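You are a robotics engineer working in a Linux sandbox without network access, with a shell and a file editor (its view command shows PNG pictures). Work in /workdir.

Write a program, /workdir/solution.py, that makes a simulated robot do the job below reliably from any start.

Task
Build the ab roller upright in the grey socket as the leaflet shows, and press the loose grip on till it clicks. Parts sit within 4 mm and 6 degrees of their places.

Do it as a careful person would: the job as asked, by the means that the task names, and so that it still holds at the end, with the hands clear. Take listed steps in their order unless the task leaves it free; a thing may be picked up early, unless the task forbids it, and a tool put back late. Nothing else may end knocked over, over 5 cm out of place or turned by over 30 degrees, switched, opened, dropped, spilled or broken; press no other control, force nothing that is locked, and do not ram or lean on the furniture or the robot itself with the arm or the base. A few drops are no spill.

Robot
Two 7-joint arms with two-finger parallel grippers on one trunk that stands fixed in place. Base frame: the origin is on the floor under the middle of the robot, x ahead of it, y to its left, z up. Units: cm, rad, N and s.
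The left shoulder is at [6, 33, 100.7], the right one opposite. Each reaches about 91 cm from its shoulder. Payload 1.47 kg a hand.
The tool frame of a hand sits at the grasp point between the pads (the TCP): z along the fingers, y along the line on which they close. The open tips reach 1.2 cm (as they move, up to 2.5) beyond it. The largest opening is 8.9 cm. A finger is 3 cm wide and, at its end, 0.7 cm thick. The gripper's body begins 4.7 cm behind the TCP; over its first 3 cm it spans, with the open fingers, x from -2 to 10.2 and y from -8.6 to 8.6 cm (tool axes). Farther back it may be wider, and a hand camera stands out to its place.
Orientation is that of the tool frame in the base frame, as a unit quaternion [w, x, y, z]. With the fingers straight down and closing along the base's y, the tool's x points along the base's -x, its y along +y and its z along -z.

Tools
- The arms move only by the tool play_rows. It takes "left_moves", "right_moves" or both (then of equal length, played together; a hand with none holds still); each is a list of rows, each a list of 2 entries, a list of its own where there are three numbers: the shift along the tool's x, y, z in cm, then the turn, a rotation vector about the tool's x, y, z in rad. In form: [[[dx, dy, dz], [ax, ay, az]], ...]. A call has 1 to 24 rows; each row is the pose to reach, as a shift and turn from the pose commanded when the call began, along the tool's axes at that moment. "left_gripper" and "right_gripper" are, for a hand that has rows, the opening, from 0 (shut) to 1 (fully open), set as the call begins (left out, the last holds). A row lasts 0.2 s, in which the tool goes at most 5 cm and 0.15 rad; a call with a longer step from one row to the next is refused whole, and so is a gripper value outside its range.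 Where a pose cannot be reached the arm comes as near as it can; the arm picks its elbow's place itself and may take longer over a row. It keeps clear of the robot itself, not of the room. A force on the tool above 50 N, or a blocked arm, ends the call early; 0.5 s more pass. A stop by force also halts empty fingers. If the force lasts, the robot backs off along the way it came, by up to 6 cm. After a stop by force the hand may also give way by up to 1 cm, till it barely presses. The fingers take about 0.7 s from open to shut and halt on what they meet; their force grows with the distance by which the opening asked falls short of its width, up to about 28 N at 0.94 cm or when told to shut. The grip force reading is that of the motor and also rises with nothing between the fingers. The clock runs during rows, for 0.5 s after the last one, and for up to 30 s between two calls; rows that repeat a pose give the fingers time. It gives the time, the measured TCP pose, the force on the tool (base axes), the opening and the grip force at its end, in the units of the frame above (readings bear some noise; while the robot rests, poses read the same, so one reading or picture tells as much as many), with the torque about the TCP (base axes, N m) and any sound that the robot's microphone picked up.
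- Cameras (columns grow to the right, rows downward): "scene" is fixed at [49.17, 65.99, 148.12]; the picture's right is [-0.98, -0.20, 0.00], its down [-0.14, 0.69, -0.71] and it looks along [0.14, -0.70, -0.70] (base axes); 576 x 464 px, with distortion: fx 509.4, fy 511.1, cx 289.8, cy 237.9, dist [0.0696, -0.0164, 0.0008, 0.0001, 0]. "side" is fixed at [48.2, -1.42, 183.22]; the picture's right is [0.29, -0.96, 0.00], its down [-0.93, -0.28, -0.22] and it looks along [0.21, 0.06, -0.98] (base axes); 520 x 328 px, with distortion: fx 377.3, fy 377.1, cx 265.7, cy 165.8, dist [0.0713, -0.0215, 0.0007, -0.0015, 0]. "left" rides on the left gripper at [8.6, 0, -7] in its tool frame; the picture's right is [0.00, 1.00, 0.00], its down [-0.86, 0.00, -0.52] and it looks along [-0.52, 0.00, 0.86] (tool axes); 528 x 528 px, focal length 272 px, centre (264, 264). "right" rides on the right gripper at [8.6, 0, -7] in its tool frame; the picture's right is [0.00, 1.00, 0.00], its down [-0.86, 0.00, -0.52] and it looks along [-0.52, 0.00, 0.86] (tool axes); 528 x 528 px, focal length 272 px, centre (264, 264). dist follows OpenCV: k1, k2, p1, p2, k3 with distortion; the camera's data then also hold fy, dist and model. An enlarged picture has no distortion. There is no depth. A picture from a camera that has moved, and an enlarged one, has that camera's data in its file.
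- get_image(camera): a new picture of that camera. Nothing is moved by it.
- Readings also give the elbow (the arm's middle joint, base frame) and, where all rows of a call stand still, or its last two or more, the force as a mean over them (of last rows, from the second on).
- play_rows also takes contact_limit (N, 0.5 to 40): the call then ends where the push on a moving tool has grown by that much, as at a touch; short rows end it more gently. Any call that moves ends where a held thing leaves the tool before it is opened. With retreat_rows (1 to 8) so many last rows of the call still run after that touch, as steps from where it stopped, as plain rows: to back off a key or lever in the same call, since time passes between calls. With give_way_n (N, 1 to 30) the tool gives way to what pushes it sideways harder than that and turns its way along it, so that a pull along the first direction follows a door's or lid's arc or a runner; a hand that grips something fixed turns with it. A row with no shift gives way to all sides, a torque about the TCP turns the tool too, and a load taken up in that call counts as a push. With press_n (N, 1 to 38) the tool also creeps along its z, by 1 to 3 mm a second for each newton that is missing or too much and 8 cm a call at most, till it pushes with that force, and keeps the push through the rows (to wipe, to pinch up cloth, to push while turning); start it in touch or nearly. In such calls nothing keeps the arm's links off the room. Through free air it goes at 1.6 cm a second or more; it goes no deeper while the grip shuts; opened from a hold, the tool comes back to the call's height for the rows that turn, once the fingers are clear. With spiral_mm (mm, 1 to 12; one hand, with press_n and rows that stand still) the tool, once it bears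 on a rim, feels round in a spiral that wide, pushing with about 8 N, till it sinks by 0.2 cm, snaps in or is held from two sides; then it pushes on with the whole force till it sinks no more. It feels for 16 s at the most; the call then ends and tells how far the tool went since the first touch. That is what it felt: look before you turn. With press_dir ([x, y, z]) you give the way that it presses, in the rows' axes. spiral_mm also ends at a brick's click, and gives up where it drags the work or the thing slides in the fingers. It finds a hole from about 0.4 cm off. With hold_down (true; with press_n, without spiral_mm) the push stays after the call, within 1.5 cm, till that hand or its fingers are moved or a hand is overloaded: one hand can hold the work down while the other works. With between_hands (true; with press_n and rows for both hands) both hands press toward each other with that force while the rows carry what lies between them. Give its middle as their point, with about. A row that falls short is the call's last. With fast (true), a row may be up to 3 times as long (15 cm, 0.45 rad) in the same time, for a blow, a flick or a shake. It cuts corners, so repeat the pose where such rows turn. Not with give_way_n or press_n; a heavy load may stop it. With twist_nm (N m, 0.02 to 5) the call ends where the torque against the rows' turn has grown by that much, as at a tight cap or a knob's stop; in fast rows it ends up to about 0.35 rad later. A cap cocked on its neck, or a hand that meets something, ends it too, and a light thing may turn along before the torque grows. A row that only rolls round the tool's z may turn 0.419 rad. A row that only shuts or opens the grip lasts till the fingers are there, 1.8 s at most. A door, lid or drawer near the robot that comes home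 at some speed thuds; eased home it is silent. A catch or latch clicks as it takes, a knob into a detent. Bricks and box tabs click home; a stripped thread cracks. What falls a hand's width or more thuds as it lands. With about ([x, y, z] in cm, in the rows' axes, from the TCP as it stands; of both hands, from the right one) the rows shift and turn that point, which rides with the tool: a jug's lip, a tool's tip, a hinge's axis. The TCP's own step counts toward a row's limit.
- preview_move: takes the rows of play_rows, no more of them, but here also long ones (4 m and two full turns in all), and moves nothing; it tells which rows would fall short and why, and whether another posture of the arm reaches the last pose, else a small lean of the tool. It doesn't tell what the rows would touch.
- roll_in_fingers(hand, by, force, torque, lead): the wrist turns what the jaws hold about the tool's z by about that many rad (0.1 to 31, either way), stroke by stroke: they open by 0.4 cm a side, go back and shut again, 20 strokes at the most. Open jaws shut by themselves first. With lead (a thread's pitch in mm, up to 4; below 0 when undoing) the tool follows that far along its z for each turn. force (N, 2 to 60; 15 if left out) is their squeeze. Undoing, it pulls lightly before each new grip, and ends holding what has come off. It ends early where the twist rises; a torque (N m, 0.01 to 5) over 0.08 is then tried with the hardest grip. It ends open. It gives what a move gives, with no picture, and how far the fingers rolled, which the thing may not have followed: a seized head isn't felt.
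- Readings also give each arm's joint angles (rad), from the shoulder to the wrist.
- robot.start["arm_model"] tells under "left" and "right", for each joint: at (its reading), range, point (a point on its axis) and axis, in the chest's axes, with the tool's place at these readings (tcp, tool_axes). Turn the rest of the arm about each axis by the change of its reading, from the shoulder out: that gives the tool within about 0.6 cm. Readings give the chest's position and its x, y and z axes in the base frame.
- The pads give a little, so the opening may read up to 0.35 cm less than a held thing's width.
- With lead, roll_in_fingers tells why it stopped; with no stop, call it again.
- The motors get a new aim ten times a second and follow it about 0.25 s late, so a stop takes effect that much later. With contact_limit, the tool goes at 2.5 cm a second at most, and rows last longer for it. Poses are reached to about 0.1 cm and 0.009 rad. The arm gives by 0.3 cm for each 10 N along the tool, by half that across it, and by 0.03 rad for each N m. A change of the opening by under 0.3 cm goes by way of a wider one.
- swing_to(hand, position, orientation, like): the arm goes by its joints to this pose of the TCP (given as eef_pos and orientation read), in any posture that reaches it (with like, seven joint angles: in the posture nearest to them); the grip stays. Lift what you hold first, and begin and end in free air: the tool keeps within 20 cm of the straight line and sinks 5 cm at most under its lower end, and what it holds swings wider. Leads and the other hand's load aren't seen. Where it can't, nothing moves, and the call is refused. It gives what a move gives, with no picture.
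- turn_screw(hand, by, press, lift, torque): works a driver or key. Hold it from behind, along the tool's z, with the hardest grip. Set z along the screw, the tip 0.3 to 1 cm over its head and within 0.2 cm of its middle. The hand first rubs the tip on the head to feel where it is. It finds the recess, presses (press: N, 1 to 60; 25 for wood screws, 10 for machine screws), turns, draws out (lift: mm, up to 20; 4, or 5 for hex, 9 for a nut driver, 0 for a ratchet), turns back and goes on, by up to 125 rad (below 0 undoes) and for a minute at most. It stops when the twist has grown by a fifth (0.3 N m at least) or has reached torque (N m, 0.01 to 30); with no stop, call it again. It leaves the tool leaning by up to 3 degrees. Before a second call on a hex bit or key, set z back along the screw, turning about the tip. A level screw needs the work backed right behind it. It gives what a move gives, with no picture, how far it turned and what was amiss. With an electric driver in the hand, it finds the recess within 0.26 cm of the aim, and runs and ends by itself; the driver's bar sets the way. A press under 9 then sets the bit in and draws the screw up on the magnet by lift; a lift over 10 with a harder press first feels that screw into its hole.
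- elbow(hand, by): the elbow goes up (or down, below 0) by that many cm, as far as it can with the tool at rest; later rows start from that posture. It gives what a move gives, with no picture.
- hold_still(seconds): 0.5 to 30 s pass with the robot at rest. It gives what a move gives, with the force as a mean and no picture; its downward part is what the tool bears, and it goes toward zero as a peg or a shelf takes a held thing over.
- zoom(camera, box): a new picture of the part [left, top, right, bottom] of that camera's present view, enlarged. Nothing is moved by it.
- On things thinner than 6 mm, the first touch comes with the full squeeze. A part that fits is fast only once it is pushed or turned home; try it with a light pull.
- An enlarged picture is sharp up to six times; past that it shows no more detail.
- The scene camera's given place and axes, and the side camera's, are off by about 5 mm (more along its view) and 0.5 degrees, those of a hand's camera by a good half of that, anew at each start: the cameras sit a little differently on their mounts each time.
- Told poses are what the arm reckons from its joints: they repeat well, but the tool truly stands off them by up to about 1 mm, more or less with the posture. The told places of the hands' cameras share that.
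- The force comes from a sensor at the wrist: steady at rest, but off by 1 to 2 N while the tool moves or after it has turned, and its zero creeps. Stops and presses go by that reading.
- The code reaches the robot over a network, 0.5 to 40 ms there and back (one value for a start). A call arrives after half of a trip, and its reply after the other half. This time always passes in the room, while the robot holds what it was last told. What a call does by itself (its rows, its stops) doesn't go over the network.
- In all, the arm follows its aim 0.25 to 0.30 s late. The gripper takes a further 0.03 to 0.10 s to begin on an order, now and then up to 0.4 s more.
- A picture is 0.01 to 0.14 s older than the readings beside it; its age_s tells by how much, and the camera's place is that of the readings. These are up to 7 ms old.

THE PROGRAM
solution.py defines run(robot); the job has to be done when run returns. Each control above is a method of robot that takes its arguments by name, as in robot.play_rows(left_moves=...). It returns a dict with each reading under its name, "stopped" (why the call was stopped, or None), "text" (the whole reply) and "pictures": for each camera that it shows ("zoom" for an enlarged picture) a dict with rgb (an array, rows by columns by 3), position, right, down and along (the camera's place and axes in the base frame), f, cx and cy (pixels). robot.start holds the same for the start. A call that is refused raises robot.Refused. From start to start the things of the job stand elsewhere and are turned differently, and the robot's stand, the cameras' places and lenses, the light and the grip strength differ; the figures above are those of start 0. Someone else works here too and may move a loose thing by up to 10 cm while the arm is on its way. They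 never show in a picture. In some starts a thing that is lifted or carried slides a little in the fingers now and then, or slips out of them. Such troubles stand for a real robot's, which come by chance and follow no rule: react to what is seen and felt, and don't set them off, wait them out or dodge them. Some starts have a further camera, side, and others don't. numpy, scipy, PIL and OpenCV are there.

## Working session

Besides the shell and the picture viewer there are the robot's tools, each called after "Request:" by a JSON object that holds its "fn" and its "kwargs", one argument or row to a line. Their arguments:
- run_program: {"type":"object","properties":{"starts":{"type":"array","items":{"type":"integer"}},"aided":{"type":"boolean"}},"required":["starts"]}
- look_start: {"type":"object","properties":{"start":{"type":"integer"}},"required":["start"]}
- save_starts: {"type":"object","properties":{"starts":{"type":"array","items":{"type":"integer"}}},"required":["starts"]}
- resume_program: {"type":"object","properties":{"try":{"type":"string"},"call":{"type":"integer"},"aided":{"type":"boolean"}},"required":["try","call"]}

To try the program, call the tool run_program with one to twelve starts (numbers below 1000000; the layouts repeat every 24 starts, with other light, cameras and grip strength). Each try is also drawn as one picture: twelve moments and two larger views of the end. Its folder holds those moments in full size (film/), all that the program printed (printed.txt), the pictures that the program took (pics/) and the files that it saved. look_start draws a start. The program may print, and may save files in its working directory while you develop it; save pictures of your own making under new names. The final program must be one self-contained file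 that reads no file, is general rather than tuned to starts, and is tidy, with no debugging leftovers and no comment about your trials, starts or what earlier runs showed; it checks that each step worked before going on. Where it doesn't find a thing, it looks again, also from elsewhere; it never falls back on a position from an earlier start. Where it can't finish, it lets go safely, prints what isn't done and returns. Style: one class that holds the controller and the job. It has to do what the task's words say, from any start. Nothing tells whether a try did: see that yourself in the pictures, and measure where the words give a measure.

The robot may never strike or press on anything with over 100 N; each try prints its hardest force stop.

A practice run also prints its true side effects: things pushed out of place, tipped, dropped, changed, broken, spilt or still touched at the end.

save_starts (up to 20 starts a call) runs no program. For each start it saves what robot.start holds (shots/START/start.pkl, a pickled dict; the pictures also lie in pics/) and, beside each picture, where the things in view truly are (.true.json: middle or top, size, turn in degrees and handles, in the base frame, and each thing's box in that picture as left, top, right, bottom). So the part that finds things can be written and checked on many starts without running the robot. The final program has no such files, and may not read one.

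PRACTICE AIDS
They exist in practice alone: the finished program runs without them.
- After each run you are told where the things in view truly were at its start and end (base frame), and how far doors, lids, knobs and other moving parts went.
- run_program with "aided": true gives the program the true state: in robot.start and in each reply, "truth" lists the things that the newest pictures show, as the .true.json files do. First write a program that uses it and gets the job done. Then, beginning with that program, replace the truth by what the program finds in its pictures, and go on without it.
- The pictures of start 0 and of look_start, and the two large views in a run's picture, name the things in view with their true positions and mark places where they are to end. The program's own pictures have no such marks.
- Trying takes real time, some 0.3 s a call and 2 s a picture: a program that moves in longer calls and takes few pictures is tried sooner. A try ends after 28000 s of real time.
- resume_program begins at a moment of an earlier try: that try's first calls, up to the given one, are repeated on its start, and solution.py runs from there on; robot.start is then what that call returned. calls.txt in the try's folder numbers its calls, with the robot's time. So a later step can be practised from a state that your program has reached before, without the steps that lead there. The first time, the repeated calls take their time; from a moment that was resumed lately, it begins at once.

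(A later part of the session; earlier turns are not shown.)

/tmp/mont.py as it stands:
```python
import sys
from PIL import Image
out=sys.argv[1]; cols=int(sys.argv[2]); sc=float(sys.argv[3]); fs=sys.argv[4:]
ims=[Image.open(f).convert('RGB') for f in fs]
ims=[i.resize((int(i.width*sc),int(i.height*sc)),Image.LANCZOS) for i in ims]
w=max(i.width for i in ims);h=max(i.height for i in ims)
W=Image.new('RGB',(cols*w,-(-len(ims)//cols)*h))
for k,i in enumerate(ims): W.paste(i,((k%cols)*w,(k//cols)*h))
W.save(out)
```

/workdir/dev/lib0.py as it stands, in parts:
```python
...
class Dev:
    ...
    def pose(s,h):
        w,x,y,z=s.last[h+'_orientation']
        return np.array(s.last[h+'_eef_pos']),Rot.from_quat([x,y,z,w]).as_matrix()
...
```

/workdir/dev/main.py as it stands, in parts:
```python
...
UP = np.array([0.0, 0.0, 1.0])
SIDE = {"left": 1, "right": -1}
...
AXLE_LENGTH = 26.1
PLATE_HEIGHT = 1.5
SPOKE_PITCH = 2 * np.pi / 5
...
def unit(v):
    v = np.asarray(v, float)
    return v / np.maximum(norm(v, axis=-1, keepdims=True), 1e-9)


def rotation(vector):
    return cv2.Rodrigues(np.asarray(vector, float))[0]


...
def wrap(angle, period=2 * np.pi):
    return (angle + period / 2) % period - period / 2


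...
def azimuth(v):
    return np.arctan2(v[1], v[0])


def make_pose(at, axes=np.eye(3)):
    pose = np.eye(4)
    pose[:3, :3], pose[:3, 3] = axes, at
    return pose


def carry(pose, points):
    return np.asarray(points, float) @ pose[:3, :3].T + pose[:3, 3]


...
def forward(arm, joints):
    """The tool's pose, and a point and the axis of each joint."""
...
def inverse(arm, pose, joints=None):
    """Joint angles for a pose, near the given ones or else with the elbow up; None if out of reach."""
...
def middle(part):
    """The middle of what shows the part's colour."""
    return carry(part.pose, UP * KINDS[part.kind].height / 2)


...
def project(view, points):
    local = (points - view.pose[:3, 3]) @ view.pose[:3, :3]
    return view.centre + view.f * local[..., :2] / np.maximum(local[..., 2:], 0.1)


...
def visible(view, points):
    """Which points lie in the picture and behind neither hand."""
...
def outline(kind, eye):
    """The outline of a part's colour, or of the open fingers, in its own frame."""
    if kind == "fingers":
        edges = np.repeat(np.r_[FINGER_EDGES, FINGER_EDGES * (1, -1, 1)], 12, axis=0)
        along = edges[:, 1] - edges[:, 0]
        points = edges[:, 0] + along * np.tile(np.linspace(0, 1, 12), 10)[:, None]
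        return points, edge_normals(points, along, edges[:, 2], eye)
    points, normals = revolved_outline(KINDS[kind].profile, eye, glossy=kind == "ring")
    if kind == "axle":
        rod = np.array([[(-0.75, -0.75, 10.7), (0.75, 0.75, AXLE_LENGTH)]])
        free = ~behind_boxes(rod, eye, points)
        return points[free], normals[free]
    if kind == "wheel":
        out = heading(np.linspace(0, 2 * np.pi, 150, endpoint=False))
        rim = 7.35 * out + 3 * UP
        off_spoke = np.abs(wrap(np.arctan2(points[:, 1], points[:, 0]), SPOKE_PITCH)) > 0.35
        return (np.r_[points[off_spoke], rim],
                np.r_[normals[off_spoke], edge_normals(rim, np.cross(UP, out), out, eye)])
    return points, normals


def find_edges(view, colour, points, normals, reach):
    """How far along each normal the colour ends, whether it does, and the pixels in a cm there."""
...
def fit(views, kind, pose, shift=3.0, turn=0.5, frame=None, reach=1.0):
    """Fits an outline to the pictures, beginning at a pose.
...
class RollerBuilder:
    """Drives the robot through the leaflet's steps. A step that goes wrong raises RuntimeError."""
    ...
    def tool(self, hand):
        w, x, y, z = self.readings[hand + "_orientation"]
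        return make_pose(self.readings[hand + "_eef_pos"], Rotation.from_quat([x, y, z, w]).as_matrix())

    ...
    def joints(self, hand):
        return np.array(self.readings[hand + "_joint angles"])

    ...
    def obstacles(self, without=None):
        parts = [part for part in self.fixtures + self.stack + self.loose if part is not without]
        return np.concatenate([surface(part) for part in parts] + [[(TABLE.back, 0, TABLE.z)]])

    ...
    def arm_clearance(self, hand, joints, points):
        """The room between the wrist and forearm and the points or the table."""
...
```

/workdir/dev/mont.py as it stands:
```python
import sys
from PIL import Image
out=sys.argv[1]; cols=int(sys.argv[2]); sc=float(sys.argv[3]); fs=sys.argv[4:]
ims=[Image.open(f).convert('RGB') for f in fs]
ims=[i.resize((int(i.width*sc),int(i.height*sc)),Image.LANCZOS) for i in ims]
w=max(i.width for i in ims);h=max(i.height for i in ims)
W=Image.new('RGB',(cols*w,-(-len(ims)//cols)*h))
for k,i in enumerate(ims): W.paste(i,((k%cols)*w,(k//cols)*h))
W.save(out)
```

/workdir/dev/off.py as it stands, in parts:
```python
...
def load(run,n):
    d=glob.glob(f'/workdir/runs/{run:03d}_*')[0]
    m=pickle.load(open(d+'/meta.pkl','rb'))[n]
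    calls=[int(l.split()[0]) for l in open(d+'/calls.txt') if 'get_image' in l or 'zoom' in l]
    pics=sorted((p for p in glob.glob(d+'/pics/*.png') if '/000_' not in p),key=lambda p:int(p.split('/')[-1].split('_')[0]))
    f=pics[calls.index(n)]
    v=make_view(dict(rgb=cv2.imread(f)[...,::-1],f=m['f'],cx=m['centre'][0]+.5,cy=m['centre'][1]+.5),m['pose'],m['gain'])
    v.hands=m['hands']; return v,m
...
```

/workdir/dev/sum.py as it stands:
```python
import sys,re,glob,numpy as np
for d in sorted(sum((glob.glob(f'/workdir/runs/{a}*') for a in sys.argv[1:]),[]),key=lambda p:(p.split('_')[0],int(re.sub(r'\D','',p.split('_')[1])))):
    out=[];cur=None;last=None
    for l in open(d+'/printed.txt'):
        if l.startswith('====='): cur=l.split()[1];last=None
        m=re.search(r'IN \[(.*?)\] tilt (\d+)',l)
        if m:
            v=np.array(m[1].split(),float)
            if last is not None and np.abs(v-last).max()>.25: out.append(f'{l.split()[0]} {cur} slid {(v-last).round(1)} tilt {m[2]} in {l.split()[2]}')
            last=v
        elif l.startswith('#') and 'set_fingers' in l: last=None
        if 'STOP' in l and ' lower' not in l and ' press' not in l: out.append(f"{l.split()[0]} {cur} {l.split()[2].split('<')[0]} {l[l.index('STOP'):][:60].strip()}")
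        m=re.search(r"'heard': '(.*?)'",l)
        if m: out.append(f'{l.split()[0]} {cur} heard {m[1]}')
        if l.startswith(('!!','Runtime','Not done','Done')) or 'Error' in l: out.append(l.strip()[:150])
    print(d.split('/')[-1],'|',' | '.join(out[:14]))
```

Request:
{"fn": "run_program", "kwargs": {
  "starts": [3,7,8,9,10,11,12,13],
  "aided": true
}}

```text
start 3: the program crashed; ended at 139 s after 84 calls; force stops 0; side effects: none; picture: runs/010_start3/film.png
truly, at the start (base frame, cm): roller axle middle [56.2, 15.1, 77.5], turned 6.0 degrees; spacer ring middle [53.8, -22.3, 74.5], turned -73.0 degrees; roller wheel middle [73.1, 20.7, 75.5], turned -127.0 degrees; roller wheel middle [73.7, -26.6, 75.5], turned -25.0 degrees; spacer ring middle [54.2, -30.0, 74.5], turned -34.0 degrees; roller grip middle [54.7, -42.6, 79.2], turned -63.0 degrees; axle rest middle [56.0, 17.1, 75.7], turned -84.0 degrees
truly, at the end (base frame, cm): roller axle middle [70.9, -6.0, 88.5], turned -26.0 degrees; spacer ring middle [71.0, -6.0, 86.5], turned -63.0 degrees; roller wheel middle [73.1, 20.7, 75.5], turned -127.0 degrees; roller wheel middle [75.8, -33.1, 75.5], turned -25.0 degrees; spacer ring middle [54.2, -30.0, 74.5], turned -34.0 degrees; roller grip middle [54.7, -42.6, 79.2], turned -63.0 degrees; leaflet middle [102.7, -14.8, 87.3], turned -86.0 degrees; axle rest middle [56.1, 17.1, 75.7], turned -84.0 degrees
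                                                                                                                                                                                                                                                                                                                                                                                                                                                                                                                                                                                                                                                                                                                                                                                                                                                                                                                                                                                                                                                                                                                                                                                                                                                                                                                                                                                                                                                                                                                                                                                                                                                                                                                                                        end
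Traceback (most recent call last):
  File "solution.py", line 1062, in run
    try: B.run()
         ~~~~~^^
  File "solution.py", line 991, in run
    self.build_in(kind)
    ~~~~~~~~~~~~~^^^^^^
  File "solution.py", line 1057, in build_in
    print('=====', kind); return super().build_in(kind)
                                 ~~~~~~~~~~~~~~~~^^^^^^
  File "solution.py", line 968, in build_in
    self.pick(kind)
    ~~~~~~~~~^^^^^^
  File "solution.py", line 859, in pick
    raise RuntimeError(f"the {kind} is no longer where it was")
RuntimeError: the wheel is no longer where it was

start 7: the program ran to its end; ended at 313 s after 180 calls; force stops 0; side effects: none; picture: runs/010_start7/film.png
truly, at the start (base frame, cm): roller axle middle [55.0, 20.2, 77.5], turned 9.0 degrees; spacer ring middle [58.3, -22.7, 74.5], turned -29.0 degrees; roller wheel middle [73.0, 18.7, 75.5], turned -163.0 degrees; roller wheel middle [76.6, -32.7, 75.5], turned -17.0 degrees; spacer ring middle [53.8, -32.8, 74.5], turned -51.0 degrees; roller grip middle [68.9, -46.5, 79.2], turned -88.0 degrees; axle rest middle [54.8, 22.2, 75.7], turned -81.0 degrees
truly, at the end (base frame, cm): roller axle middle [71.0, -6.0, 88.5], turned -27.0 degrees; spacer ring middle [71.0, -6.1, 86.5], turned -20.0 degrees; roller wheel middle [71.0, -6.1, 88.5], turned -162.0 degrees; roller wheel middle [71.0, -6.0, 91.5], turned -17.0 degrees; spacer ring middle [71.0, -6.0, 93.5], turned -29.0 degrees; roller grip middle [71.0, -6.0, 99.3], turned -52.0 degrees; axle rest middle [54.8, 22.2, 75.7], turned -81.0 degrees
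                                                                                                                                                                                                                                                                                                                                                                                                                                                                                                                                                                                                                                                                                                                                                                                                                                                                                                                                                                                                                                                                                                                                                                                                                                                                                                                                                                                                                                                                                                                                                                                                                                                                                                                                                                                                                                                                                                                                                                                                                                                                                                                                                                                                                                                                                                                                                                                                                                                                                                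                                                                                                end

start 8: the program crashed; ended at 94 s after 58 calls; force stops 0; side effects: none; picture: runs/010_start8/film.png
truly, at the start (base frame, cm): roller axle middle [55.9, 11.1, 77.5], turned 10.0 degrees; spacer ring middle [61.0, -21.8, 74.5], turned -24.0 degrees; roller wheel middle [74.8, 20.1, 75.5], turned -123.0 degrees; roller wheel middle [76.1, -27.1, 75.5], turned -28.0 degrees; spacer ring middle [59.6, -31.4, 74.5], turned -72.0 degrees; roller grip middle [53.8, -42.2, 79.2], turned -104.0 degrees; axle rest middle [55.6, 13.1, 75.7], turned -80.0 degrees
truly, at the end (base frame, cm): roller axle middle [71.1, -6.1, 88.5], turned -27.0 degrees; spacer ring middle [61.1, -21.9, 74.5], turned -46.0 degrees; roller wheel middle [74.8, 20.1, 75.5], turned -123.0 degrees; roller wheel middle [76.1, -27.1, 75.5], turned -28.0 degrees; spacer ring middle [59.6, -31.4, 74.5], turned -72.0 degrees; roller grip middle [53.8, -42.2, 79.2], turned -104.0 degrees; axle rest middle [55.6, 13.1, 75.7], turned -80.0 degrees
                                                                                                                                                                                                                                                                                                                                                                                                                                                                                                                                                                                                                                                                                                                                                                                                                                                                                                                                                                                                                                                                                                                                                                                                                                                                                 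                                                                                                                                                                                               end
Traceback (most recent call last):
  File "solution.py", line 1062, in run
    try: B.run()
         ~~~~~^^
  File "solution.py", line 991, in run
    self.build_in(kind)
    ~~~~~~~~~~~~~^^^^^^
  File "solution.py", line 1057, in build_in
    print('=====', kind); return super().build_in(kind)
                                 ~~~~~~~~~~~~~~~~^^^^^^
  File "solution.py", line 970, in build_in
    self.thread()
    ~~~~~~~~~~~^^
  File "solution.py", line 917, in thread
    self.travel(hand, self.over_seat(entry + 3))
    ~~~~~~~~~~~^^^^^^^^^^^^^^^^^^^^^^^^^^^^^^^^^
  File "solution.py", line 593, in travel
    raise RuntimeError(f"the {hand} hand did not arrive ({stopped or 'it fell short'})")
RuntimeError: the right hand did not arrive (stopped in row 10 (right hand): the held thing left the tool; the commanded pose is now the measured one)

start 9: the program crashed; ended at 94 s after 59 calls; force stops 0; side effects: none; picture: runs/010_start9/film.png
truly, at the start (base frame, cm): roller axle middle [54.8, 15.7, 77.5], turned 6.0 degrees; spacer ring middle [53.9, -12.4, 74.5], turned -62.0 degrees; roller wheel middle [76.0, 19.0, 75.5], turned -153.0 degrees; roller wheel middle [74.5, -23.7, 75.5], turned -64.0 degrees; spacer ring middle [52.5, -25.2, 74.5], turned -40.0 degrees; roller grip middle [63.9, -44.4, 79.2], turned -62.0 degrees; axle rest middle [54.6, 17.7, 75.7], turned -84.0 degrees
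truly, at the end (base frame, cm): roller axle middle [71.0, -6.0, 88.5], turned -27.0 degrees; spacer ring middle [53.9, -12.5, 74.5], turned -44.0 degrees; roller wheel middle [76.0, 19.0, 75.5], turned -153.0 degrees; roller wheel middle [74.5, -23.7, 75.5], turned -64.0 degrees; spacer ring middle [52.5, -25.2, 74.5], turned -40.0 degrees; roller grip middle [63.9, -44.4, 79.2], turned -62.0 degrees; axle rest middle [54.5, 17.7, 75.7], turned -84.0 degrees
                                                                                                                                                                                                                                                                                                                                                                                                                                                                                                                                                                                                                                                                                                                                                                                                                                                                                                                                                                                                                                                                                                                                                                                                                                                                                                                                                                                                                                                                                 end
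Traceback (most recent call last):
  File "solution.py", line 1062, in run
    try: B.run()
         ~~~~~^^
  File "solution.py", line 991, in run
    self.build_in(kind)
    ~~~~~~~~~~~~~^^^^^^
  File "solution.py", line 1057, in build_in
    print('=====', kind); return super().build_in(kind)
                                 ~~~~~~~~~~~~~~~~^^^^^^
  File "solution.py", line 970, in build_in
    self.thread()
    ~~~~~~~~~~~^^
  File "solution.py", line 917, in thread
    self.travel(hand, self.over_seat(entry + 3))
    ~~~~~~~~~~~^^^^^^^^^^^^^^^^^^^^^^^^^^^^^^^^^
  File "solution.py", line 593, in travel
    raise RuntimeError(f"the {hand} hand did not arrive ({stopped or 'it fell short'})")
RuntimeError: the right hand did not arrive (stopped in row 8 (right hand): the held thing left the tool; the commanded pose is now the measured one)

start 10: the program ran to its end; ended at 325 s after 180 calls; force stops 0; side effects: none; picture: runs/010_start10/film.png
truly, at the start (base frame, cm): roller axle middle [56.0, 19.7, 77.5], turned -11.0 degrees; spacer ring middle [54.7, -20.4, 74.5], turned -57.0 degrees; roller wheel middle [76.0, 25.2, 75.5], turned -164.0 degrees; roller wheel middle [75.9, -29.8, 75.5], turned -28.0 degrees; spacer ring middle [54.3, -27.2, 74.5], turned -51.0 degrees; roller grip middle [62.3, -44.9, 79.2], turned -68.0 degrees; axle rest middle [56.5, 21.7, 75.7], turned -101.0 degrees
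truly, at the end (base frame, cm): roller axle middle [71.1, -6.0, 88.5], turned -24.0 degrees; spacer ring middle [71.1, -5.9, 86.5], turned -47.0 degrees; roller wheel middle [71.1, -5.9, 91.5], turned -161.0 degrees; roller wheel middle [71.1, -5.9, 88.5], turned -15.0 degrees; spacer ring middle [71.0, -6.0, 93.5], turned -35.0 degrees; roller grip middle [71.1, -6.0, 99.3], turned -35.0 degrees; axle rest middle [56.5, 21.7, 75.7], turned -101.0 degrees
                                                                                                                                                                                                                                                                                                                                                                                                                                                                                                                                                                                                                                                                                                                                                                                                                                                                                                                                                                                                                                                                                                                                                                                                                                                                                                                                                                                                                                                                                                                                                                                                                                                                                                                                                                                                                                                                                                                                                                                                                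                                                                                                                                                                                                                                                                                                                                                                                                                                                                                                                                                                                end

start 11: the program crashed; ended at 190 s after 111 calls; force stops 0; side effects: none; picture: runs/010_start11/film.png
truly, at the start (base frame, cm): roller axle middle [54.4, 22.3, 77.5], turned -7.0 degrees; spacer ring middle [58.4, -19.6, 74.5], turned -91.0 degrees; roller wheel middle [73.7, 17.6, 75.5], turned -162.0 degrees; roller wheel middle [72.5, -24.2, 75.5], turned -16.0 degrees; spacer ring middle [52.9, -30.5, 74.5], turned -39.0 degrees; roller grip middle [69.9, -39.3, 79.2], turned -108.0 degrees; axle rest middle [54.7, 24.3, 75.7], turned -97.0 degrees
truly, at the end (base frame, cm): roller axle middle [71.1, -6.0, 88.5], turned -30.0 degrees; spacer ring middle [71.1, -6.0, 86.5], turned -90.0 degrees; roller wheel middle [73.7, 17.1, 75.5], turned -162.0 degrees; roller wheel middle [71.1, -6.0, 88.5], turned -17.0 degrees; spacer ring middle [52.9, -30.5, 74.5], turned -39.0 degrees; roller grip middle [69.9, -39.3, 79.2], turned -108.0 degrees; axle rest middle [54.7, 24.3, 75.7], turned -96.0 degrees; leaflet middle [101.8, 0.5, 87.3], turned -94.0 degrees
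                                                                                                                                                                                                                                                                                                                                                                                                                                                                                                                                                                                                                                                                                                                                                                                                                                                                                                                                                                                                                                                                                                                                                                                                                                                                                                                                                                                                                                                                                   end
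Traceback (most recent call last):
  File "solution.py", line 1062, in run
    try: B.run()
         ~~~~~^^
  File "solution.py", line 991, in run
    self.build_in(kind)
    ~~~~~~~~~~~~~^^^^^^
  File "solution.py", line 1057, in build_in
    print('=====', kind); return super().build_in(kind)
                                 ~~~~~~~~~~~~~~~~^^^^^^
  File "solution.py", line 970, in build_in
    self.thread()
    ~~~~~~~~~~~^^
  File "solution.py", line 917, in thread
    self.travel(hand, self.over_seat(entry + 3))
    ~~~~~~~~~~~^^^^^^^^^^^^^^^^^^^^^^^^^^^^^^^^^
  File "solution.py", line 593, in travel
    raise RuntimeError(f"the {hand} hand did not arrive ({stopped or 'it fell short'})")
RuntimeError: the left hand did not arrive (stopped in row 8 (left hand): the held thing left the tool; the commanded pose is now the measured one)

start 12: the program ran to its end; ended at 321 s after 180 calls; force stops 0; side effects: none; picture: runs/010_start12/film.png
truly, at the start (base frame, cm): roller axle middle [57.5, 10.3, 77.5], turned -2.0 degrees; spacer ring middle [54.5, -18.7, 74.5], turned -90.0 degrees; roller wheel middle [74.4, 22.7, 75.5], turned -147.0 degrees; roller wheel middle [78.1, -31.1, 75.5], turned -30.0 degrees; spacer ring middle [58.5, -32.2, 74.5], turned -21.0 degrees; roller grip middle [58.3, -44.5, 79.2], turned -79.0 degrees; axle rest middle [57.6, 12.3, 75.7], turned -92.0 degrees
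truly, at the end (base frame, cm): roller axle middle [71.0, -6.0, 88.5], turned -26.0 degrees; spacer ring middle [71.0, -6.0, 86.5], turned -83.0 degrees; roller wheel middle [71.0, -6.1, 91.5], turned -162.0 degrees; roller wheel middle [71.0, -6.0, 88.5], turned -17.0 degrees; spacer ring middle [70.9, -6.1, 93.5], turned 4.0 degrees; roller grip middle [71.0, -6.0, 99.3], turned -44.0 degrees; axle rest middle [57.5, 12.3, 75.7], turned -92.0 degrees
                                                                                                                                                                                                                                                                                                                                                                                                                                                                                                                                                                                                                                                                                                                                                                                                                                                                                                                                                                                                                                                                                                                                                                                                                                                                                                                                                                                                                                                                                                                                                                                                                                                                                                                                                                                                                                                                                                                                                                                                                   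                                                                                                                                                                                                                                                                                                                                                                                                                                                                                                                                                                             end

start 13: the program crashed; ended at 97 s after 59 calls; force stops 0; side effects: none; picture: runs/010_start13/film.png
truly, at the start (base frame, cm): roller axle middle [57.0, 9.7, 77.5], turned -14.0 degrees; spacer ring middle [53.2, -20.4, 74.5], turned -69.0 degrees; roller wheel middle [76.2, 22.8, 75.5], turned -165.0 degrees; roller wheel middle [75.6, -24.2, 75.5], turned -47.0 degrees; spacer ring middle [58.5, -32.8, 74.5], turned -39.0 degrees; roller grip middle [70.4, -46.1, 79.2], turned -87.0 degrees; axle rest middle [57.6, 11.7, 75.7], turned -104.0 degrees
truly, at the end (base frame, cm): roller axle middle [71.0, -6.1, 88.5], turned -23.0 degrees; spacer ring middle [51.9, -20.2, 74.5], turned -43.0 degrees; roller wheel middle [76.2, 22.8, 75.5], turned -165.0 degrees; roller wheel middle [75.6, -24.2, 75.5], turned -47.0 degrees; spacer ring middle [58.5, -32.8, 74.5], turned -39.0 degrees; roller grip middle [70.4, -46.1, 79.2], turned -87.0 degrees; axle rest middle [57.5, 11.7, 75.7], turned -104.0 degrees
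                                                                                                                                                                                                                                                                                                                                                                                                                                                                                                                                                                                                                                                                                                                                                                                                                                                                                                                                                                                                                                                                                                                                                                                                                                                                                                                                                                                                                                                                                end
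Traceback (most recent call last):
  File "solution.py", line 1062, in run
    try: B.run()
         ~~~~~^^
  File "solution.py", line 991, in run
    self.build_in(kind)
    ~~~~~~~~~~~~~^^^^^^
  File "solution.py", line 1057, in build_in
    print('=====', kind); return super().build_in(kind)
                                 ~~~~~~~~~~~~~~~~^^^^^^
  File "solution.py", line 970, in build_in
    self.thread()
    ~~~~~~~~~~~^^
  File "solution.py", line 917, in thread
    self.travel(hand, self.over_seat(entry + 3))
    ~~~~~~~~~~~^^^^^^^^^^^^^^^^^^^^^^^^^^^^^^^^^
  File "solution.py", line 593, in travel
    raise RuntimeError(f"the {hand} hand did not arrive ({stopped or 'it fell short'})")
RuntimeError: the right hand did not arrive (stopped in row 13 (right hand): the held thing left the tool; the commanded pose is now the measured one)
```

```bash
cd /workdir; python dev/sum.py 010 | cut -c1-500; for s in 8 9 11 13; do grep -B5 "^cpu" runs/010_start$s/printed.txt | cut -c1-220; done; grep -A4 "axle pic 38" runs/010_start3/printed.txt | cut -c1-200;  grep -B2 -A2 "press" runs/010_start7/printed.txt | cut -c1-200
```

```text
010_start3 | #40 axle thread STOP in row 11 (left hand): touch; the | raise RuntimeError(f"the {kind} is no longer where it was") | RuntimeError: the wheel is no longer where it was
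010_start7 | #173 grip heard snap
010_start8 | #58 ring slid [-18.    0.1  10.8] tilt 0 in travel<thread | #58 ring travel STOP in row 10 (right hand): the held thing left the tool; t | #58 ring heard thud | raise RuntimeError(f"the {hand} hand did not arrive ({stopped or 'it fell short'})") | RuntimeError: the right hand did not arrive (stopped in row 10 (right hand): the held thing left the tool; the commanded pose is now the measured one)
010_start9 | #59 ring slid [-14.    0.2   8.3] tilt 0 in travel<thread | #59 ring travel STOP in row 8 (right hand): the held thing left the tool; th | raise RuntimeError(f"the {hand} hand did not arrive ({stopped or 'it fell short'})") | RuntimeError: the right hand did not arrive (stopped in row 8 (right hand): the held thing left the tool; the commanded pose is now the measured one)
010_start10 | #172 grip heard snap
010_start11 | #90 wheel slid [ 0.  -0.1  0.3] tilt 4 in thread | #111 wheel slid [-9.4  0.5 15.6] tilt 0 in travel<thread | #111 wheel travel STOP in row 8 (left hand): the held thing left the tool; the | raise RuntimeError(f"the {hand} hand did not arrive ({stopped or 'it fell short'})") | RuntimeError: the left hand did not arrive (stopped in row 8 (left hand): the held thing left the tool; the commanded pose is now the measured one)
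010_start12 | #172 grip heard snap
010_start13 | #59 ring slid [-26.6  -0.6  14.8] tilt 0 in travel<thread | #59 ring travel STOP in row 13 (right hand): the held thing left the tool; t | #59 ring heard thud, thud | raise RuntimeError(f"the {hand} hand did not arrive ({stopped or 'it fell short'})") | RuntimeError: the right hand did not arrive (stopped in row 13 (right hand): the held thing left the tool; the commanded pose is now the measured one)
   fit pick ring pic 54 [ 61.02 -21.8   74.5 ] z [-0.  -0.  57.3] yaw -0 sup 1.00 err [ 0.02 -0.   -0.  ] tilt 0 yaw -24.0
#55 88.2 pick r [60.09, -22.0, 76.62] F [0.1, -0.2, 0.2] M [0.01, 0.03, 0.02] w 5.2 0.1   
#56 89.8 set_fingers<pick r [60.08, -22.01, 76.61] F [0.0, 0.0, 0.2] M [-0.01, 0.03, 0.0] w 3.76 27.6   
#57 91.6 pick r [60.06, -21.99, 81.56] F [0.0, 0.0, 0.0] M [0.0, 0.02, -0.01] w 3.76 28.1 IN [-1.3 -0.   1.9] tilt 0  
#58 94.3 travel<thread r [60.04, -22.04, 97.61] F [0.1, -0.2, 0.2] M [0.02, 0.01, 0.03] w 0.0 20.6 IN [-19.3   0.1  12.7] tilt 0 STOP in row 10 (right hand): the held thing left the tool; the co EXTRA {'heard': 'thud'}
cpu 5.4
   fit pick ring pic 55 [ 53.88 -12.34  74.5 ] z [-0.  -0.  57.3] yaw -0 sup 1.00 err [-0.02  0.06  0.  ] tilt 0 yaw -62.0
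#56 88.4 pick r [52.98, -12.65, 76.6] F [-0.1, 0.1, 0.1] M [-0.01, 0.01, -0.02] w 5.2 0.1   
#57 90.0 set_fingers<pick r [52.97, -12.65, 76.62] F [0.1, 0.2, 0.7] M [-0.04, 0.03, -0.03] w 3.77 27.7   
#58 91.7 pick r [53.01, -12.76, 81.6] F [0.0, 0.1, -0.3] M [0.0, -0.02, -0.02] w 3.77 27.3 IN [-1.3  0.   1.9] tilt 1  
#59 93.8 travel<thread r [53.04, -12.74, 92.89] F [-0.6, -0.3, -0.1] M [0.0, -0.05, 0.01] w 0.0 17.8 IN [-15.3   0.2  10.2] tilt 0 STOP in row 8 (right hand): the held thing left the tool; the com 
cpu 5.1
   fit pick wheel pic 107 [73.74 17.73 75.5 ] z [ 0.  -0.  57.3] yaw -18 sup 0.76 err [ 0.04  0.13 -0.  ] tilt 0 yaw -162.0
#108 184.2 pick l [73.24, 24.99, 77.12] F [-0.1, 0.0, 0.1] M [-0.01, 0.0, -0.01] w 3.65 0.1   
#109 185.7 set_fingers<pick l [73.24, 24.99, 77.12] F [0.0, -0.1, -0.1] M [0.04, -0.01, 0.0] w 1.85 27.8   
#110 187.7 pick l [73.24, 24.95, 82.18] F [0.2, -0.1, -1.6] M [0.12, 0.04, 0.0] w 1.85 28.1 IN [-0.3  7.1  1.7] tilt 1  
#111 189.9 travel<thread l [73.38, 24.82, 95.21] F [-0.2, -0.1, 3.2] M [0.02, 0.16, 0.0] w 0.0 20.6 IN [-9.7  7.6 17.3] tilt 0 STOP in row 8 (left hand): the held thing left the tool; the comm 
cpu 8.4
   fit pick ring pic 55 [ 53.18 -20.43  74.5 ] z [-0.  -0.  57.3] yaw -0 sup 1.00 err [-0.02 -0.03  0.  ] tilt 0 yaw -69.0
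#56 89.3 pick r [52.28, -20.71, 76.6] F [0.2, 0.1, 0.0] M [-0.01, 0.03, 0.0] w 5.18 0.0   
#57 90.9 set_fingers<pick r [52.3, -20.68, 76.62] F [0.4, 0.0, -0.3] M [0.01, 0.0, 0.02] w 3.74 27.5   
#58 92.6 pick r [52.27, -20.7, 81.64] F [0.0, 0.2, -0.2] M [-0.01, 0.0, -0.03] w 3.74 27.6 IN [-1.4 -0.1  1.9] tilt 0  
#59 96.8 travel<thread r [52.25, -20.75, 107.11] F [0.0, 0.1, 0.1] M [-0.01, 0.02, -0.02] w 0.0 23.0 IN [-28.   -0.7  16.7] tilt 0 STOP in row 13 (right hand): the held thing left the tool; the co EXTRA {'heard': 'thud, 
cpu 5.2
   fit see_held axle pic 38 [71.   -6.01 94.42] z [ 0.03 -0.04 57.3 ] yaw -30 sup 0.96 err [-0.1  -0.01 -0.08] tilt 0 yaw -27.0
#39 60.0 thread l [70.58, -5.75, 94.43] F [0.5, -0.4, -1.5] M [0.04, 0.0, 0.03] w 1.56 21.8 IN [-0.1 -0.   0.7] tilt 0  
#40 62.6 thread l [70.56, -5.65, 93.21] F [0.2, 0.3, -1.3] M [-0.01, 0.04, -0.06] w 1.56 21.9 IN [-0.  -0.1  0.7] tilt 0 STOP in row 11 (left hand): touch; the  
#41 68.1 thread l [70.71, -5.88, 92.39] F [-1.1, 1.4, -1.7] M [0.07, 0.03, -0.03] w 1.56 21.9 IN [-0.   0.   0.7] tilt 1  
#42 69.5 thread l [70.63, -5.75, 91.9] F [0.3, -0.7, -1.2] M [0.02, 0.04, 0.04] w 1.56 21.4 IN [-0.1 -0.   0.6] tilt 1  
#171 294.4 lower r [70.37, -6.27, 101.79] F [0.3, -0.1, -0.5] M [0.02, 0.0, 0.03] w 2.96 27.6 IN [-1.6 -0.   1.5] tilt 0  
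#172 296.6 lower r [70.41, -6.27, 101.53] F [0.0, -0.2, 1.0] M [0.02, -0.03, 0.01] w 2.96 28.2 IN [-1.6 -0.1  1.4] tilt 0 STOP in row 8 (right hand): touch; the  
#173 301.5 press r [70.46, -6.18, 101.4] F [-1.2, -1.4, 14.2] M [-0.09, 0.18, 0.05] w 2.96 27.8 IN [-1.7  0.   1.4] tilt 0  EXTRA {'heard': 'snap'}
#174 303.7 set_fingers<let_go r [70.46, -6.17, 101.38] F [0.0, -0.3, -0.3] M [0.04, -0.05, 0.04] w 6.0 0.0   
#175 306.1 let_go r [64.07, -9.12, 102.9] F [-0.1, 0.0, 0.3] M [-0.02, 0.03, 0.0] w 6.0 0.0   
```

```bash
cd /workdir
sed -n '/^#84/,/^#95/p' runs/010_start11/printed.txt | cut -c1-170; python -c "
import pickle;s=pickle.load(open('shots/0/start.pkl','rb'));print(s['arm_model']['left']['range'])"; python dev/mont.py /tmp/m.png 3 1 runs/008_start0/f079.jpg runs/008_start0/f081.jpg runs/008_start0/f086.jpg runs/008_start0/f105.jpg runs/008_start0/f113.jpg runs/008_start0/f166.jpg
```

```text
#84 140.1 pick r [71.78, -16.95, 82.14] F [0.3, 0.1, -1.5] M [0.1, 0.07, -0.01] w 1.85 27.5 IN [-0.3  7.1  1.8] tilt 1  
#85 145.6 travel<thread r [70.42, 1.15, 107.68] F [-0.2, -0.2, -2.0] M [0.15, -0.04, 0.02] w 1.85 28.6 IN [-0.3  7.1  1.7] tilt 0  
   fit see_held wheel pic 86 [ 70.97  -5.92 105.97] z [ 1.6   1.75 57.25] yaw -18 sup 0.87 err [-0.03 -0.02 -0.03] tilt 0 yaw -18.0
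#87 147.2 thread r [70.39, 0.99, 105.88] F [-0.3, 0.0, -1.4] M [0.12, -0.01, 0.0] w 1.85 27.4 IN [-0.3  7.   1.7] tilt 2  
   fit see_held wheel pic 88 [ 70.97  -6.03 104.  ] z [ 0.32  0.57 57.3 ] yaw -18 sup 0.87 err [-0.03 -0.03  0.  ] tilt 2 yaw -18.0
#89 148.2 thread r [70.44, 0.99, 105.48] F [-0.2, -0.3, -1.5] M [0.16, 0.0, 0.03] w 1.85 27.6 IN [-0.3  7.1  1.6] tilt 3  
#90 151.8 thread r [70.3, 1.05, 103.43] F [-0.2, 0.1, -2.3] M [0.1, -0.04, -0.03] w 1.85 27.5 IN [-0.3  7.   1.9] tilt 4  
#91 155.9 lower r [70.39, 1.07, 97.49] F [0.0, 0.0, -2.4] M [0.2, 0.12, -0.02] w 1.85 27.8 IN [-0.3  7.1  1.8] tilt 3  
#92 159.2 lower r [70.43, 0.85, 91.36] F [-0.5, 0.2, -2.0] M [0.15, 0.07, -0.02] w 1.85 27.4 IN [-0.3  7.1  1.8] tilt 2  
#93 160.8 lower r [70.44, 1.02, 90.87] F [-0.3, -0.3, -1.8] M [0.16, -0.02, 0.02] w 1.85 27.9 IN [-0.3  7.1  1.8] tilt 2  
#94 163.0 lower r [70.37, 1.06, 90.44] F [0.2, 0.2, -0.2] M [-0.03, 0.03, -0.01] w 1.85 27.9 IN [-0.3  7.1  1.7] tilt 2 STOP in row 7 (right hand): touch; the  
#95 164.5 set_fingers<let_go r [70.37, 1.07, 90.44] F [0.2, 0.1, -0.8] M [-0.02, -0.03, -0.01] w 3.55 0.0   
[[-3.05433, 3.05433], [-2.02458, 2.05949], [-3.05433, 3.05433], [-0.05236, 3.15905], [-3.05433, 3.05433], [-1.65806, 3.10669], [-3.05433, 3.05433]]
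```

View /tmp/m.png

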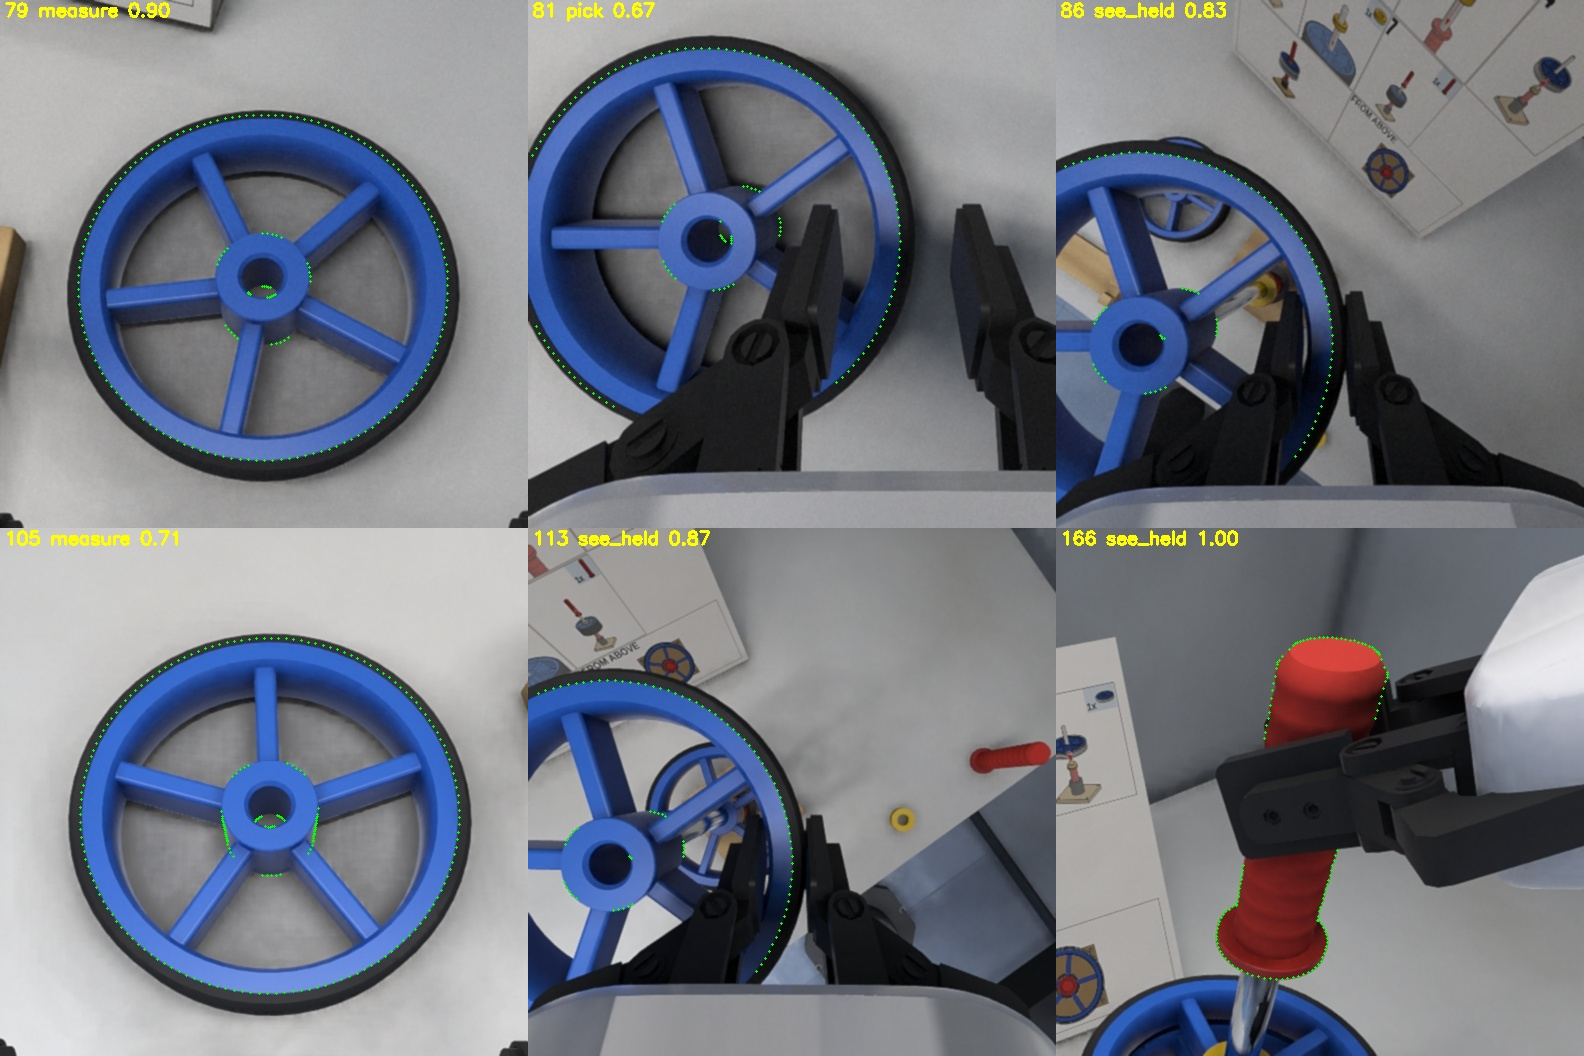

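```bash
cd /workdir && python - <<'E'
s=open('dev/off.py').read()
s=s.replace("    d=glob.glob(f'/workdir/runs/{run:03d}_*')[0]\n    m=pickle.load(open(d+'/meta.pkl','rb'))[n]","    d=run if '/' in run else '/workdir/runs/'+run\n    m=pickle.load(open(d+'/meta.pkl','rb'))[n]")
s+='''
import re
def fits(pat,who,kind):
    for d in sorted(glob.glob('/workdir/runs/'+pat)):
        seen=set()
        for l in open(d+'/printed.txt'):
            m=re.match(rf'   fit {who} {kind} pic (\\d+)',l)
            if m and m[1] not in seen: seen.add(m[1]); yield d,int(m[1])
def truth(m,kind,c):
    return min((t for t in m['truth'] if t['name'].endswith(kind)),key=lambda t:norm(c-t['centre']))
'''
open('dev/off.py','w').write(s)
E
cat > /tmp/b.py <<'E'
import sys; sys.path.insert(0,'/workdir/dev')
from off import *
# residual of the rim as a function of the ray's radial slope, for wheels lying flat on the table
R=[];H=[]
for who in ('measure','pick'):
  for d,n in fits('0[01]*',who,'wheel'):
    v,m=load(d,n)
    c=min((p for p in m['loose'] if p.kind=='wheel'),key=lambda p:norm(project(v,middle(p))-264))
    p=fit([v],'wheel',make_pose((*c.pose[:2,3],74),rotation(UP*azimuth(c.pose[:3,0]))),(1,1,.001),.0001)
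    pts,nr=outline('wheel',carry(inv(p.pose),v.eye)); r=norm(pts[:,:2],axis=1); loc=pts
    pts,nr=carry(p.pose,pts),nr@p.pose[:3,:3].T
    ok=visible(v,pts); off,found,sc=find_edges(v,'blue',pts,nr,.15); ok&=found
    R+=list(np.c_[nr[:,2],off,sc,r,loc[:,2]][ok])
R=np.array(R)
for name,sel in (('rim',R[:,3]>7),('hubtop',(abs(R[:,3]-1.9)<.1)&(R[:,4]>2.9)),('hubbot',(abs(R[:,3]-1.9)<.1)&(R[:,4]<.05))):
  for a in np.arange(-.8,.8,.15):
    k=sel&(R[:,0]>=a)&(R[:,0]<a+.15)
    if k.sum()>10: print(name,round(a+.075,2),k.sum(),np.round(np.percentile(R[k,1],[25,50,75]),3).tolist(),np.median(R[k,2]).round())
E
python /tmp/b.py
```

```text
rim -0.12 530 [-0.011, -0.006, -0.0] 27.0
rim 0.03 1156 [-0.013, -0.004, 0.012] 26.0
rim 0.18 732 [-0.028, -0.018, -0.005] 26.0
rim 0.33 675 [-0.05, -0.032, -0.017] 27.0
rim 0.48 783 [-0.064, -0.047, -0.024] 27.0
rim 0.62 1098 [-0.093, -0.062, -0.039] 27.0
rim 0.78 257 [-0.124, -0.104, -0.075] 36.0
hubtop 0.03 54 [-0.012, 0.001, 0.024] 25.0
hubtop 0.18 97 [-0.0, 0.011, 0.031] 25.0
hubtop 0.33 176 [0.016, 0.032, 0.045] 26.0
hubtop 0.48 200 [0.02, 0.043, 0.061] 26.0
hubtop 0.62 44 [0.01, 0.043, 0.057] 31.0
hubbot -0.27 85 [-0.121, -0.09, -0.066] 22.0
hubbot -0.12 19 [-0.132, -0.064, 0.06] 23.0
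```

```bash
cd /workdir && sed -i 's/rim = 7.35 \* out + 3 \* UP/rim = BLUE_RIM[0] * out + BLUE_RIM[1] * UP/; s/^PLATE_HEIGHT = 1.5/BLUE_RIM = (7.35, 3.0)                 # radius and height at which a wheel meets its tyre\nPLATE_HEIGHT = 1.5/' dev/main.py && cat > /tmp/b.py <<'E'
import sys; sys.path.insert(0,'/workdir/dev')
from off import *
import main
L=[load(d,n) for i,(d,n) in enumerate(fits('0[01]*','see_held','wheel')) if i%2==0]
P=[load(d,n) for i,(d,n) in enumerate(fits('0[01]*','pick','wheel'))]
for rz in ((7.35,3),(7.35,2.9),(7.35,2.8),(7.3,3),(7.3,2.9),(7.4,2.8),(7.4,2.7)):
    main.BLUE_RIM=rz; o=[]
    for v,m in L:
        h=m['held']; T=tool(m,h.hand); pads=T@make_pose((0,0,1.2))
        p=fit([v],'wheel',T@h.pose,(.7,.2,.7),(.1,.3,.1),pads,reach=1.2)
        rad=unit((middle(p)-T[:3,3])*(1,1,0)); fw=unit(T[:3,2]*(1,1,0))
        d=middle(p)-middle(Bag(kind='wheel',pose=T@h.pose))
        o.append([p.pose[:3,2]@rad*57.3,p.pose[:3,2]@fw*57.3,d@rad,d@fw,d[2],p.support])
    o=np.array(o); print(rz,len(o),o.mean(0),o.std(0))
    o=[]
    for v,m in P:
        T=tool(m,m['hand']); c=min((p for p in m['loose'] if p.kind=='wheel'),key=lambda p:norm(middle(p)-T[:3,3]))
        p=fit([v],'wheel',c.pose,.7,.3)
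        rad=unit((middle(p)-T[:3,3])*(1,1,0)); fw=unit(T[:3,2]*(1,1,0)); d=middle(p)-truth(m,'wheel',middle(p))['centre']
        o.append([p.pose[:3,2]@rad*57.3,p.pose[:3,2]@fw*57.3,d@rad,d@fw,d[2],p.support])
    o=np.array(o); print('    on table',o.mean(0),o.std(0))
E
python /tmp/b.py
```

```text
(7.35, 3) 19 [-1.51  1.48 -0.1   0.01 -0.03  0.82] [0.39 0.73 0.04 0.06 0.07 0.04]
    on table [ 0.96  0.78 -0.36 -0.13 -0.1   0.84] [1.86 3.21 1.34 0.61 0.05 0.17]
(7.35, 2.9) 19 [-1.12  0.68 -0.11  0.02  0.01  0.84] [0.32 0.72 0.04 0.06 0.07 0.04]
    on table [ 0.93  0.77 -0.35 -0.13 -0.01  0.87] [1.73 3.27 1.32 0.6  0.07 0.17]
(7.35, 2.8) 19 [-0.65 -0.17 -0.13  0.03  0.04  0.84] [0.25 0.7  0.04 0.06 0.07 0.04]
    on table [ 0.67  0.62 -0.35 -0.13  0.05  0.87] [2.2  2.74 1.31 0.59 0.1  0.17]
(7.3, 3) 19 [-1.55  1.4  -0.14  0.04  0.04  0.82] [0.38 0.73 0.04 0.06 0.07 0.04]
    on table [ 1.06  0.83 -0.4  -0.1  -0.01  0.84] [2.34 3.4  1.31 0.58 0.05 0.17]
(7.3, 2.9) 19 [-1.06  0.57 -0.16  0.05  0.07  0.83] [0.3  0.71 0.04 0.06 0.07 0.04]
    on table [ 0.88  0.79 -0.4  -0.11  0.09  0.86] [1.81 3.35 1.34 0.6  0.05 0.17]
(7.4, 2.8) 19 [-0.69 -0.04 -0.08  0.01 -0.02  0.84] [0.26 0.7  0.04 0.06 0.07 0.05]
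    on table [ 0.7   0.73 -0.31 -0.15 -0.02  0.87] [2.05 3.26 1.36 0.58 0.05 0.18]
(7.4, 2.7) 19 [-0.25 -0.86 -0.1   0.01  0.01  0.84] [0.25 0.71 0.04 0.06 0.07 0.05]
    on table [ 0.24  0.69 -0.32 -0.15  0.04  0.87] [1.73 3.18 1.36 0.58 0.06 0.18]
```

```bash
cd /workdir && cat > /tmp/b.py <<'E'
import sys; sys.path.insert(0,'/workdir/dev')
from off import *
import main
L=[load(d,n) for i,(d,n) in enumerate(fits('0[01]*','see_held','wheel')) if i%2==0]
_o=main.outline
for top in (0,1):
  def ol(k,e):
    p,n=_o(k,e); s=p[:,2]>(2.5 if top else -1); return p[s],n[s]
  main.outline=ol
  for rz in ((7.4,2.85),(7.4,2.8),(7.4,2.75),(7.45,2.8)):
    main.BLUE_RIM=rz; o=[]
    for v,m in L:
        h=m['held']; T=tool(m,h.hand); pads=T@make_pose((0,0,1.2))
        p=fit([v],'wheel',T@h.pose,(.7,.2,.7),(.1,.3,.1),pads,reach=1.2)
        rad=unit((middle(p)-T[:3,3])*(1,1,0)); fw=unit(T[:3,2]*(1,1,0))
        d=middle(p)-middle(Bag(kind='wheel',pose=T@h.pose))
        o.append([p.pose[:3,2]@rad*57.3,p.pose[:3,2]@fw*57.3,d@rad,d@fw,d[2],p.support,truth(m,'wheel',middle(p))['tilt']])
    o=np.array(o); print(top,rz,len(o),o.mean(0),o.std(0))
print(o[:,[0,1,6]].T)
E
python /tmp/b.py
```

```text
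0 (7.4, 2.85) 19 [-0.91  0.37 -0.08  0.   -0.04  0.84  0.63] [0.28 0.72 0.04 0.06 0.07 0.05 0.67]
0 (7.4, 2.8) 19 [-0.69 -0.04 -0.08  0.01 -0.02  0.84  0.63] [0.26 0.7  0.04 0.06 0.07 0.05 0.67]
0 (7.4, 2.75) 19 [-0.47 -0.45 -0.09  0.01 -0.01  0.84  0.63] [0.27 0.71 0.04 0.06 0.07 0.05 0.67]
0 (7.45, 2.8) 19 [-0.69  0.04 -0.04 -0.02 -0.09  0.84  0.63] [0.29 0.72 0.04 0.06 0.07 0.05 0.67]
1 (7.4, 2.85) 19 [-0.84  0.33 -0.08  0.   -0.04  0.91  0.63] [0.27 0.7  0.04 0.06 0.07 0.05 0.67]
1 (7.4, 2.8) 19 [-0.6  -0.1  -0.09  0.01 -0.03  0.91  0.63] [0.24 0.71 0.04 0.06 0.07 0.05 0.67]
1 (7.4, 2.75) 19 [-0.36 -0.52 -0.1   0.01 -0.01  0.91  0.63] [0.23 0.7  0.04 0.06 0.07 0.05 0.67]
1 (7.45, 2.8) 19 [-0.67  0.04 -0.04 -0.02 -0.09  0.9   0.63] [0.27 0.72 0.04 0.06 0.07 0.05 0.67]
[[-1.07 -0.21 -0.62 -0.56 -0.39 -1.07 -0.44 -0.67 -1.07 -1.02 -0.85 -0.77 -0.58 -0.41 -0.48 -0.78 -0.19 -0.89 -0.65]
 [ 0.59  0.24  0.15  0.16  0.56  0.33 -0.15  0.14 -0.05 -1.77  0.89 -0.04  0.12  0.4   0.13 -2.08  0.49  0.36  0.31]
 [ 1.    0.    1.    1.    0.    1.    1.    1.    0.    2.    0.    0.    0.    0.    0.    2.    0.    1.    1.  ]]
```

```bash
cd /workdir && sed -i 's/^BLUE_RIM = (7.35, 3.0) /BLUE_RIM = (7.4, 2.8)  /' dev/main.py && cat > /tmp/c.py <<'E'
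import sys; sys.path.insert(0,'/workdir/dev')
from off import *
for d in sorted(glob.glob('/workdir/runs/00[89]*')+glob.glob('/workdir/runs/010*')):
    M=pickle.load(open(d+'/meta.pkl','rb')); s=int(d.split('start')[1])
    B=RollerBuilder(Bag(start=pickle.load(open(f'/workdir/shots/{s}/start.pkl','rb'))))
    o=[];y=[]
    for n,m in M.items():
        B.readings=m['readings'];B.stack=m['stack'];B.fixtures=m['fixtures'];B.loose=m['loose']
        for h in SIDE:
            q=B.joints(h); c=B.arm_clearance(h,q,B.obstacles()); qq=inverse(B.arms[h],B.tool(h))
            ez=forward(B.arms[h],q)[1][3][2]; pz=forward(B.arms[h],qq)[1][3][2] if qq is not None else 0
            if c<2 or pz-ez>8: o.append(f'{n}{h[0]}/{len(B.stack)} c{c:.1f} e{ez:.0f}/{pz:.0f}')
        w=[int(wrap(t['yaw']+90,72)) for t in m['truth'] if 'wheel' in t['name'] and t['centre'][2]>80]
        if w and (not y or y[-1][1]!=w): y.append((n,w))
    print(s,' '.join(o)); print('    ',y)
E
python /tmp/c.py | cut -c1-330
```

```text
0 
     [(86, [0]), (100, [-1]), (113, [-1, -1]), (115, [0, -1]), (125, [-1, -1]), (180, [0, 0])]
1 
     [(87, [0]), (114, [0, 0])]
2 
     [(86, [1]), (88, [0]), (99, [1]), (112, [-1, 1]), (114, [0, 1]), (124, [-1, 1])]
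3 
     []
4 
     [(92, [1]), (118, [0, 1])]
5 
     [(89, [0]), (102, [-1]), (115, [-1, -1])]
6 
     [(88, [0]), (101, [1]), (114, [0, 1]), (116, [1, 1]), (127, [0, 1])]
10 
     [(88, [1]), (114, [1, 1]), (116, [0, 1]), (127, [1, 3])]
11 
     [(86, [0]), (100, [1])]
12 
     [(87, [1]), (113, [0, 1])]
13 
     []
3 
     []
7 
     [(87, [0]), (114, [0, 1])]
8 
     []
9 
     []
```

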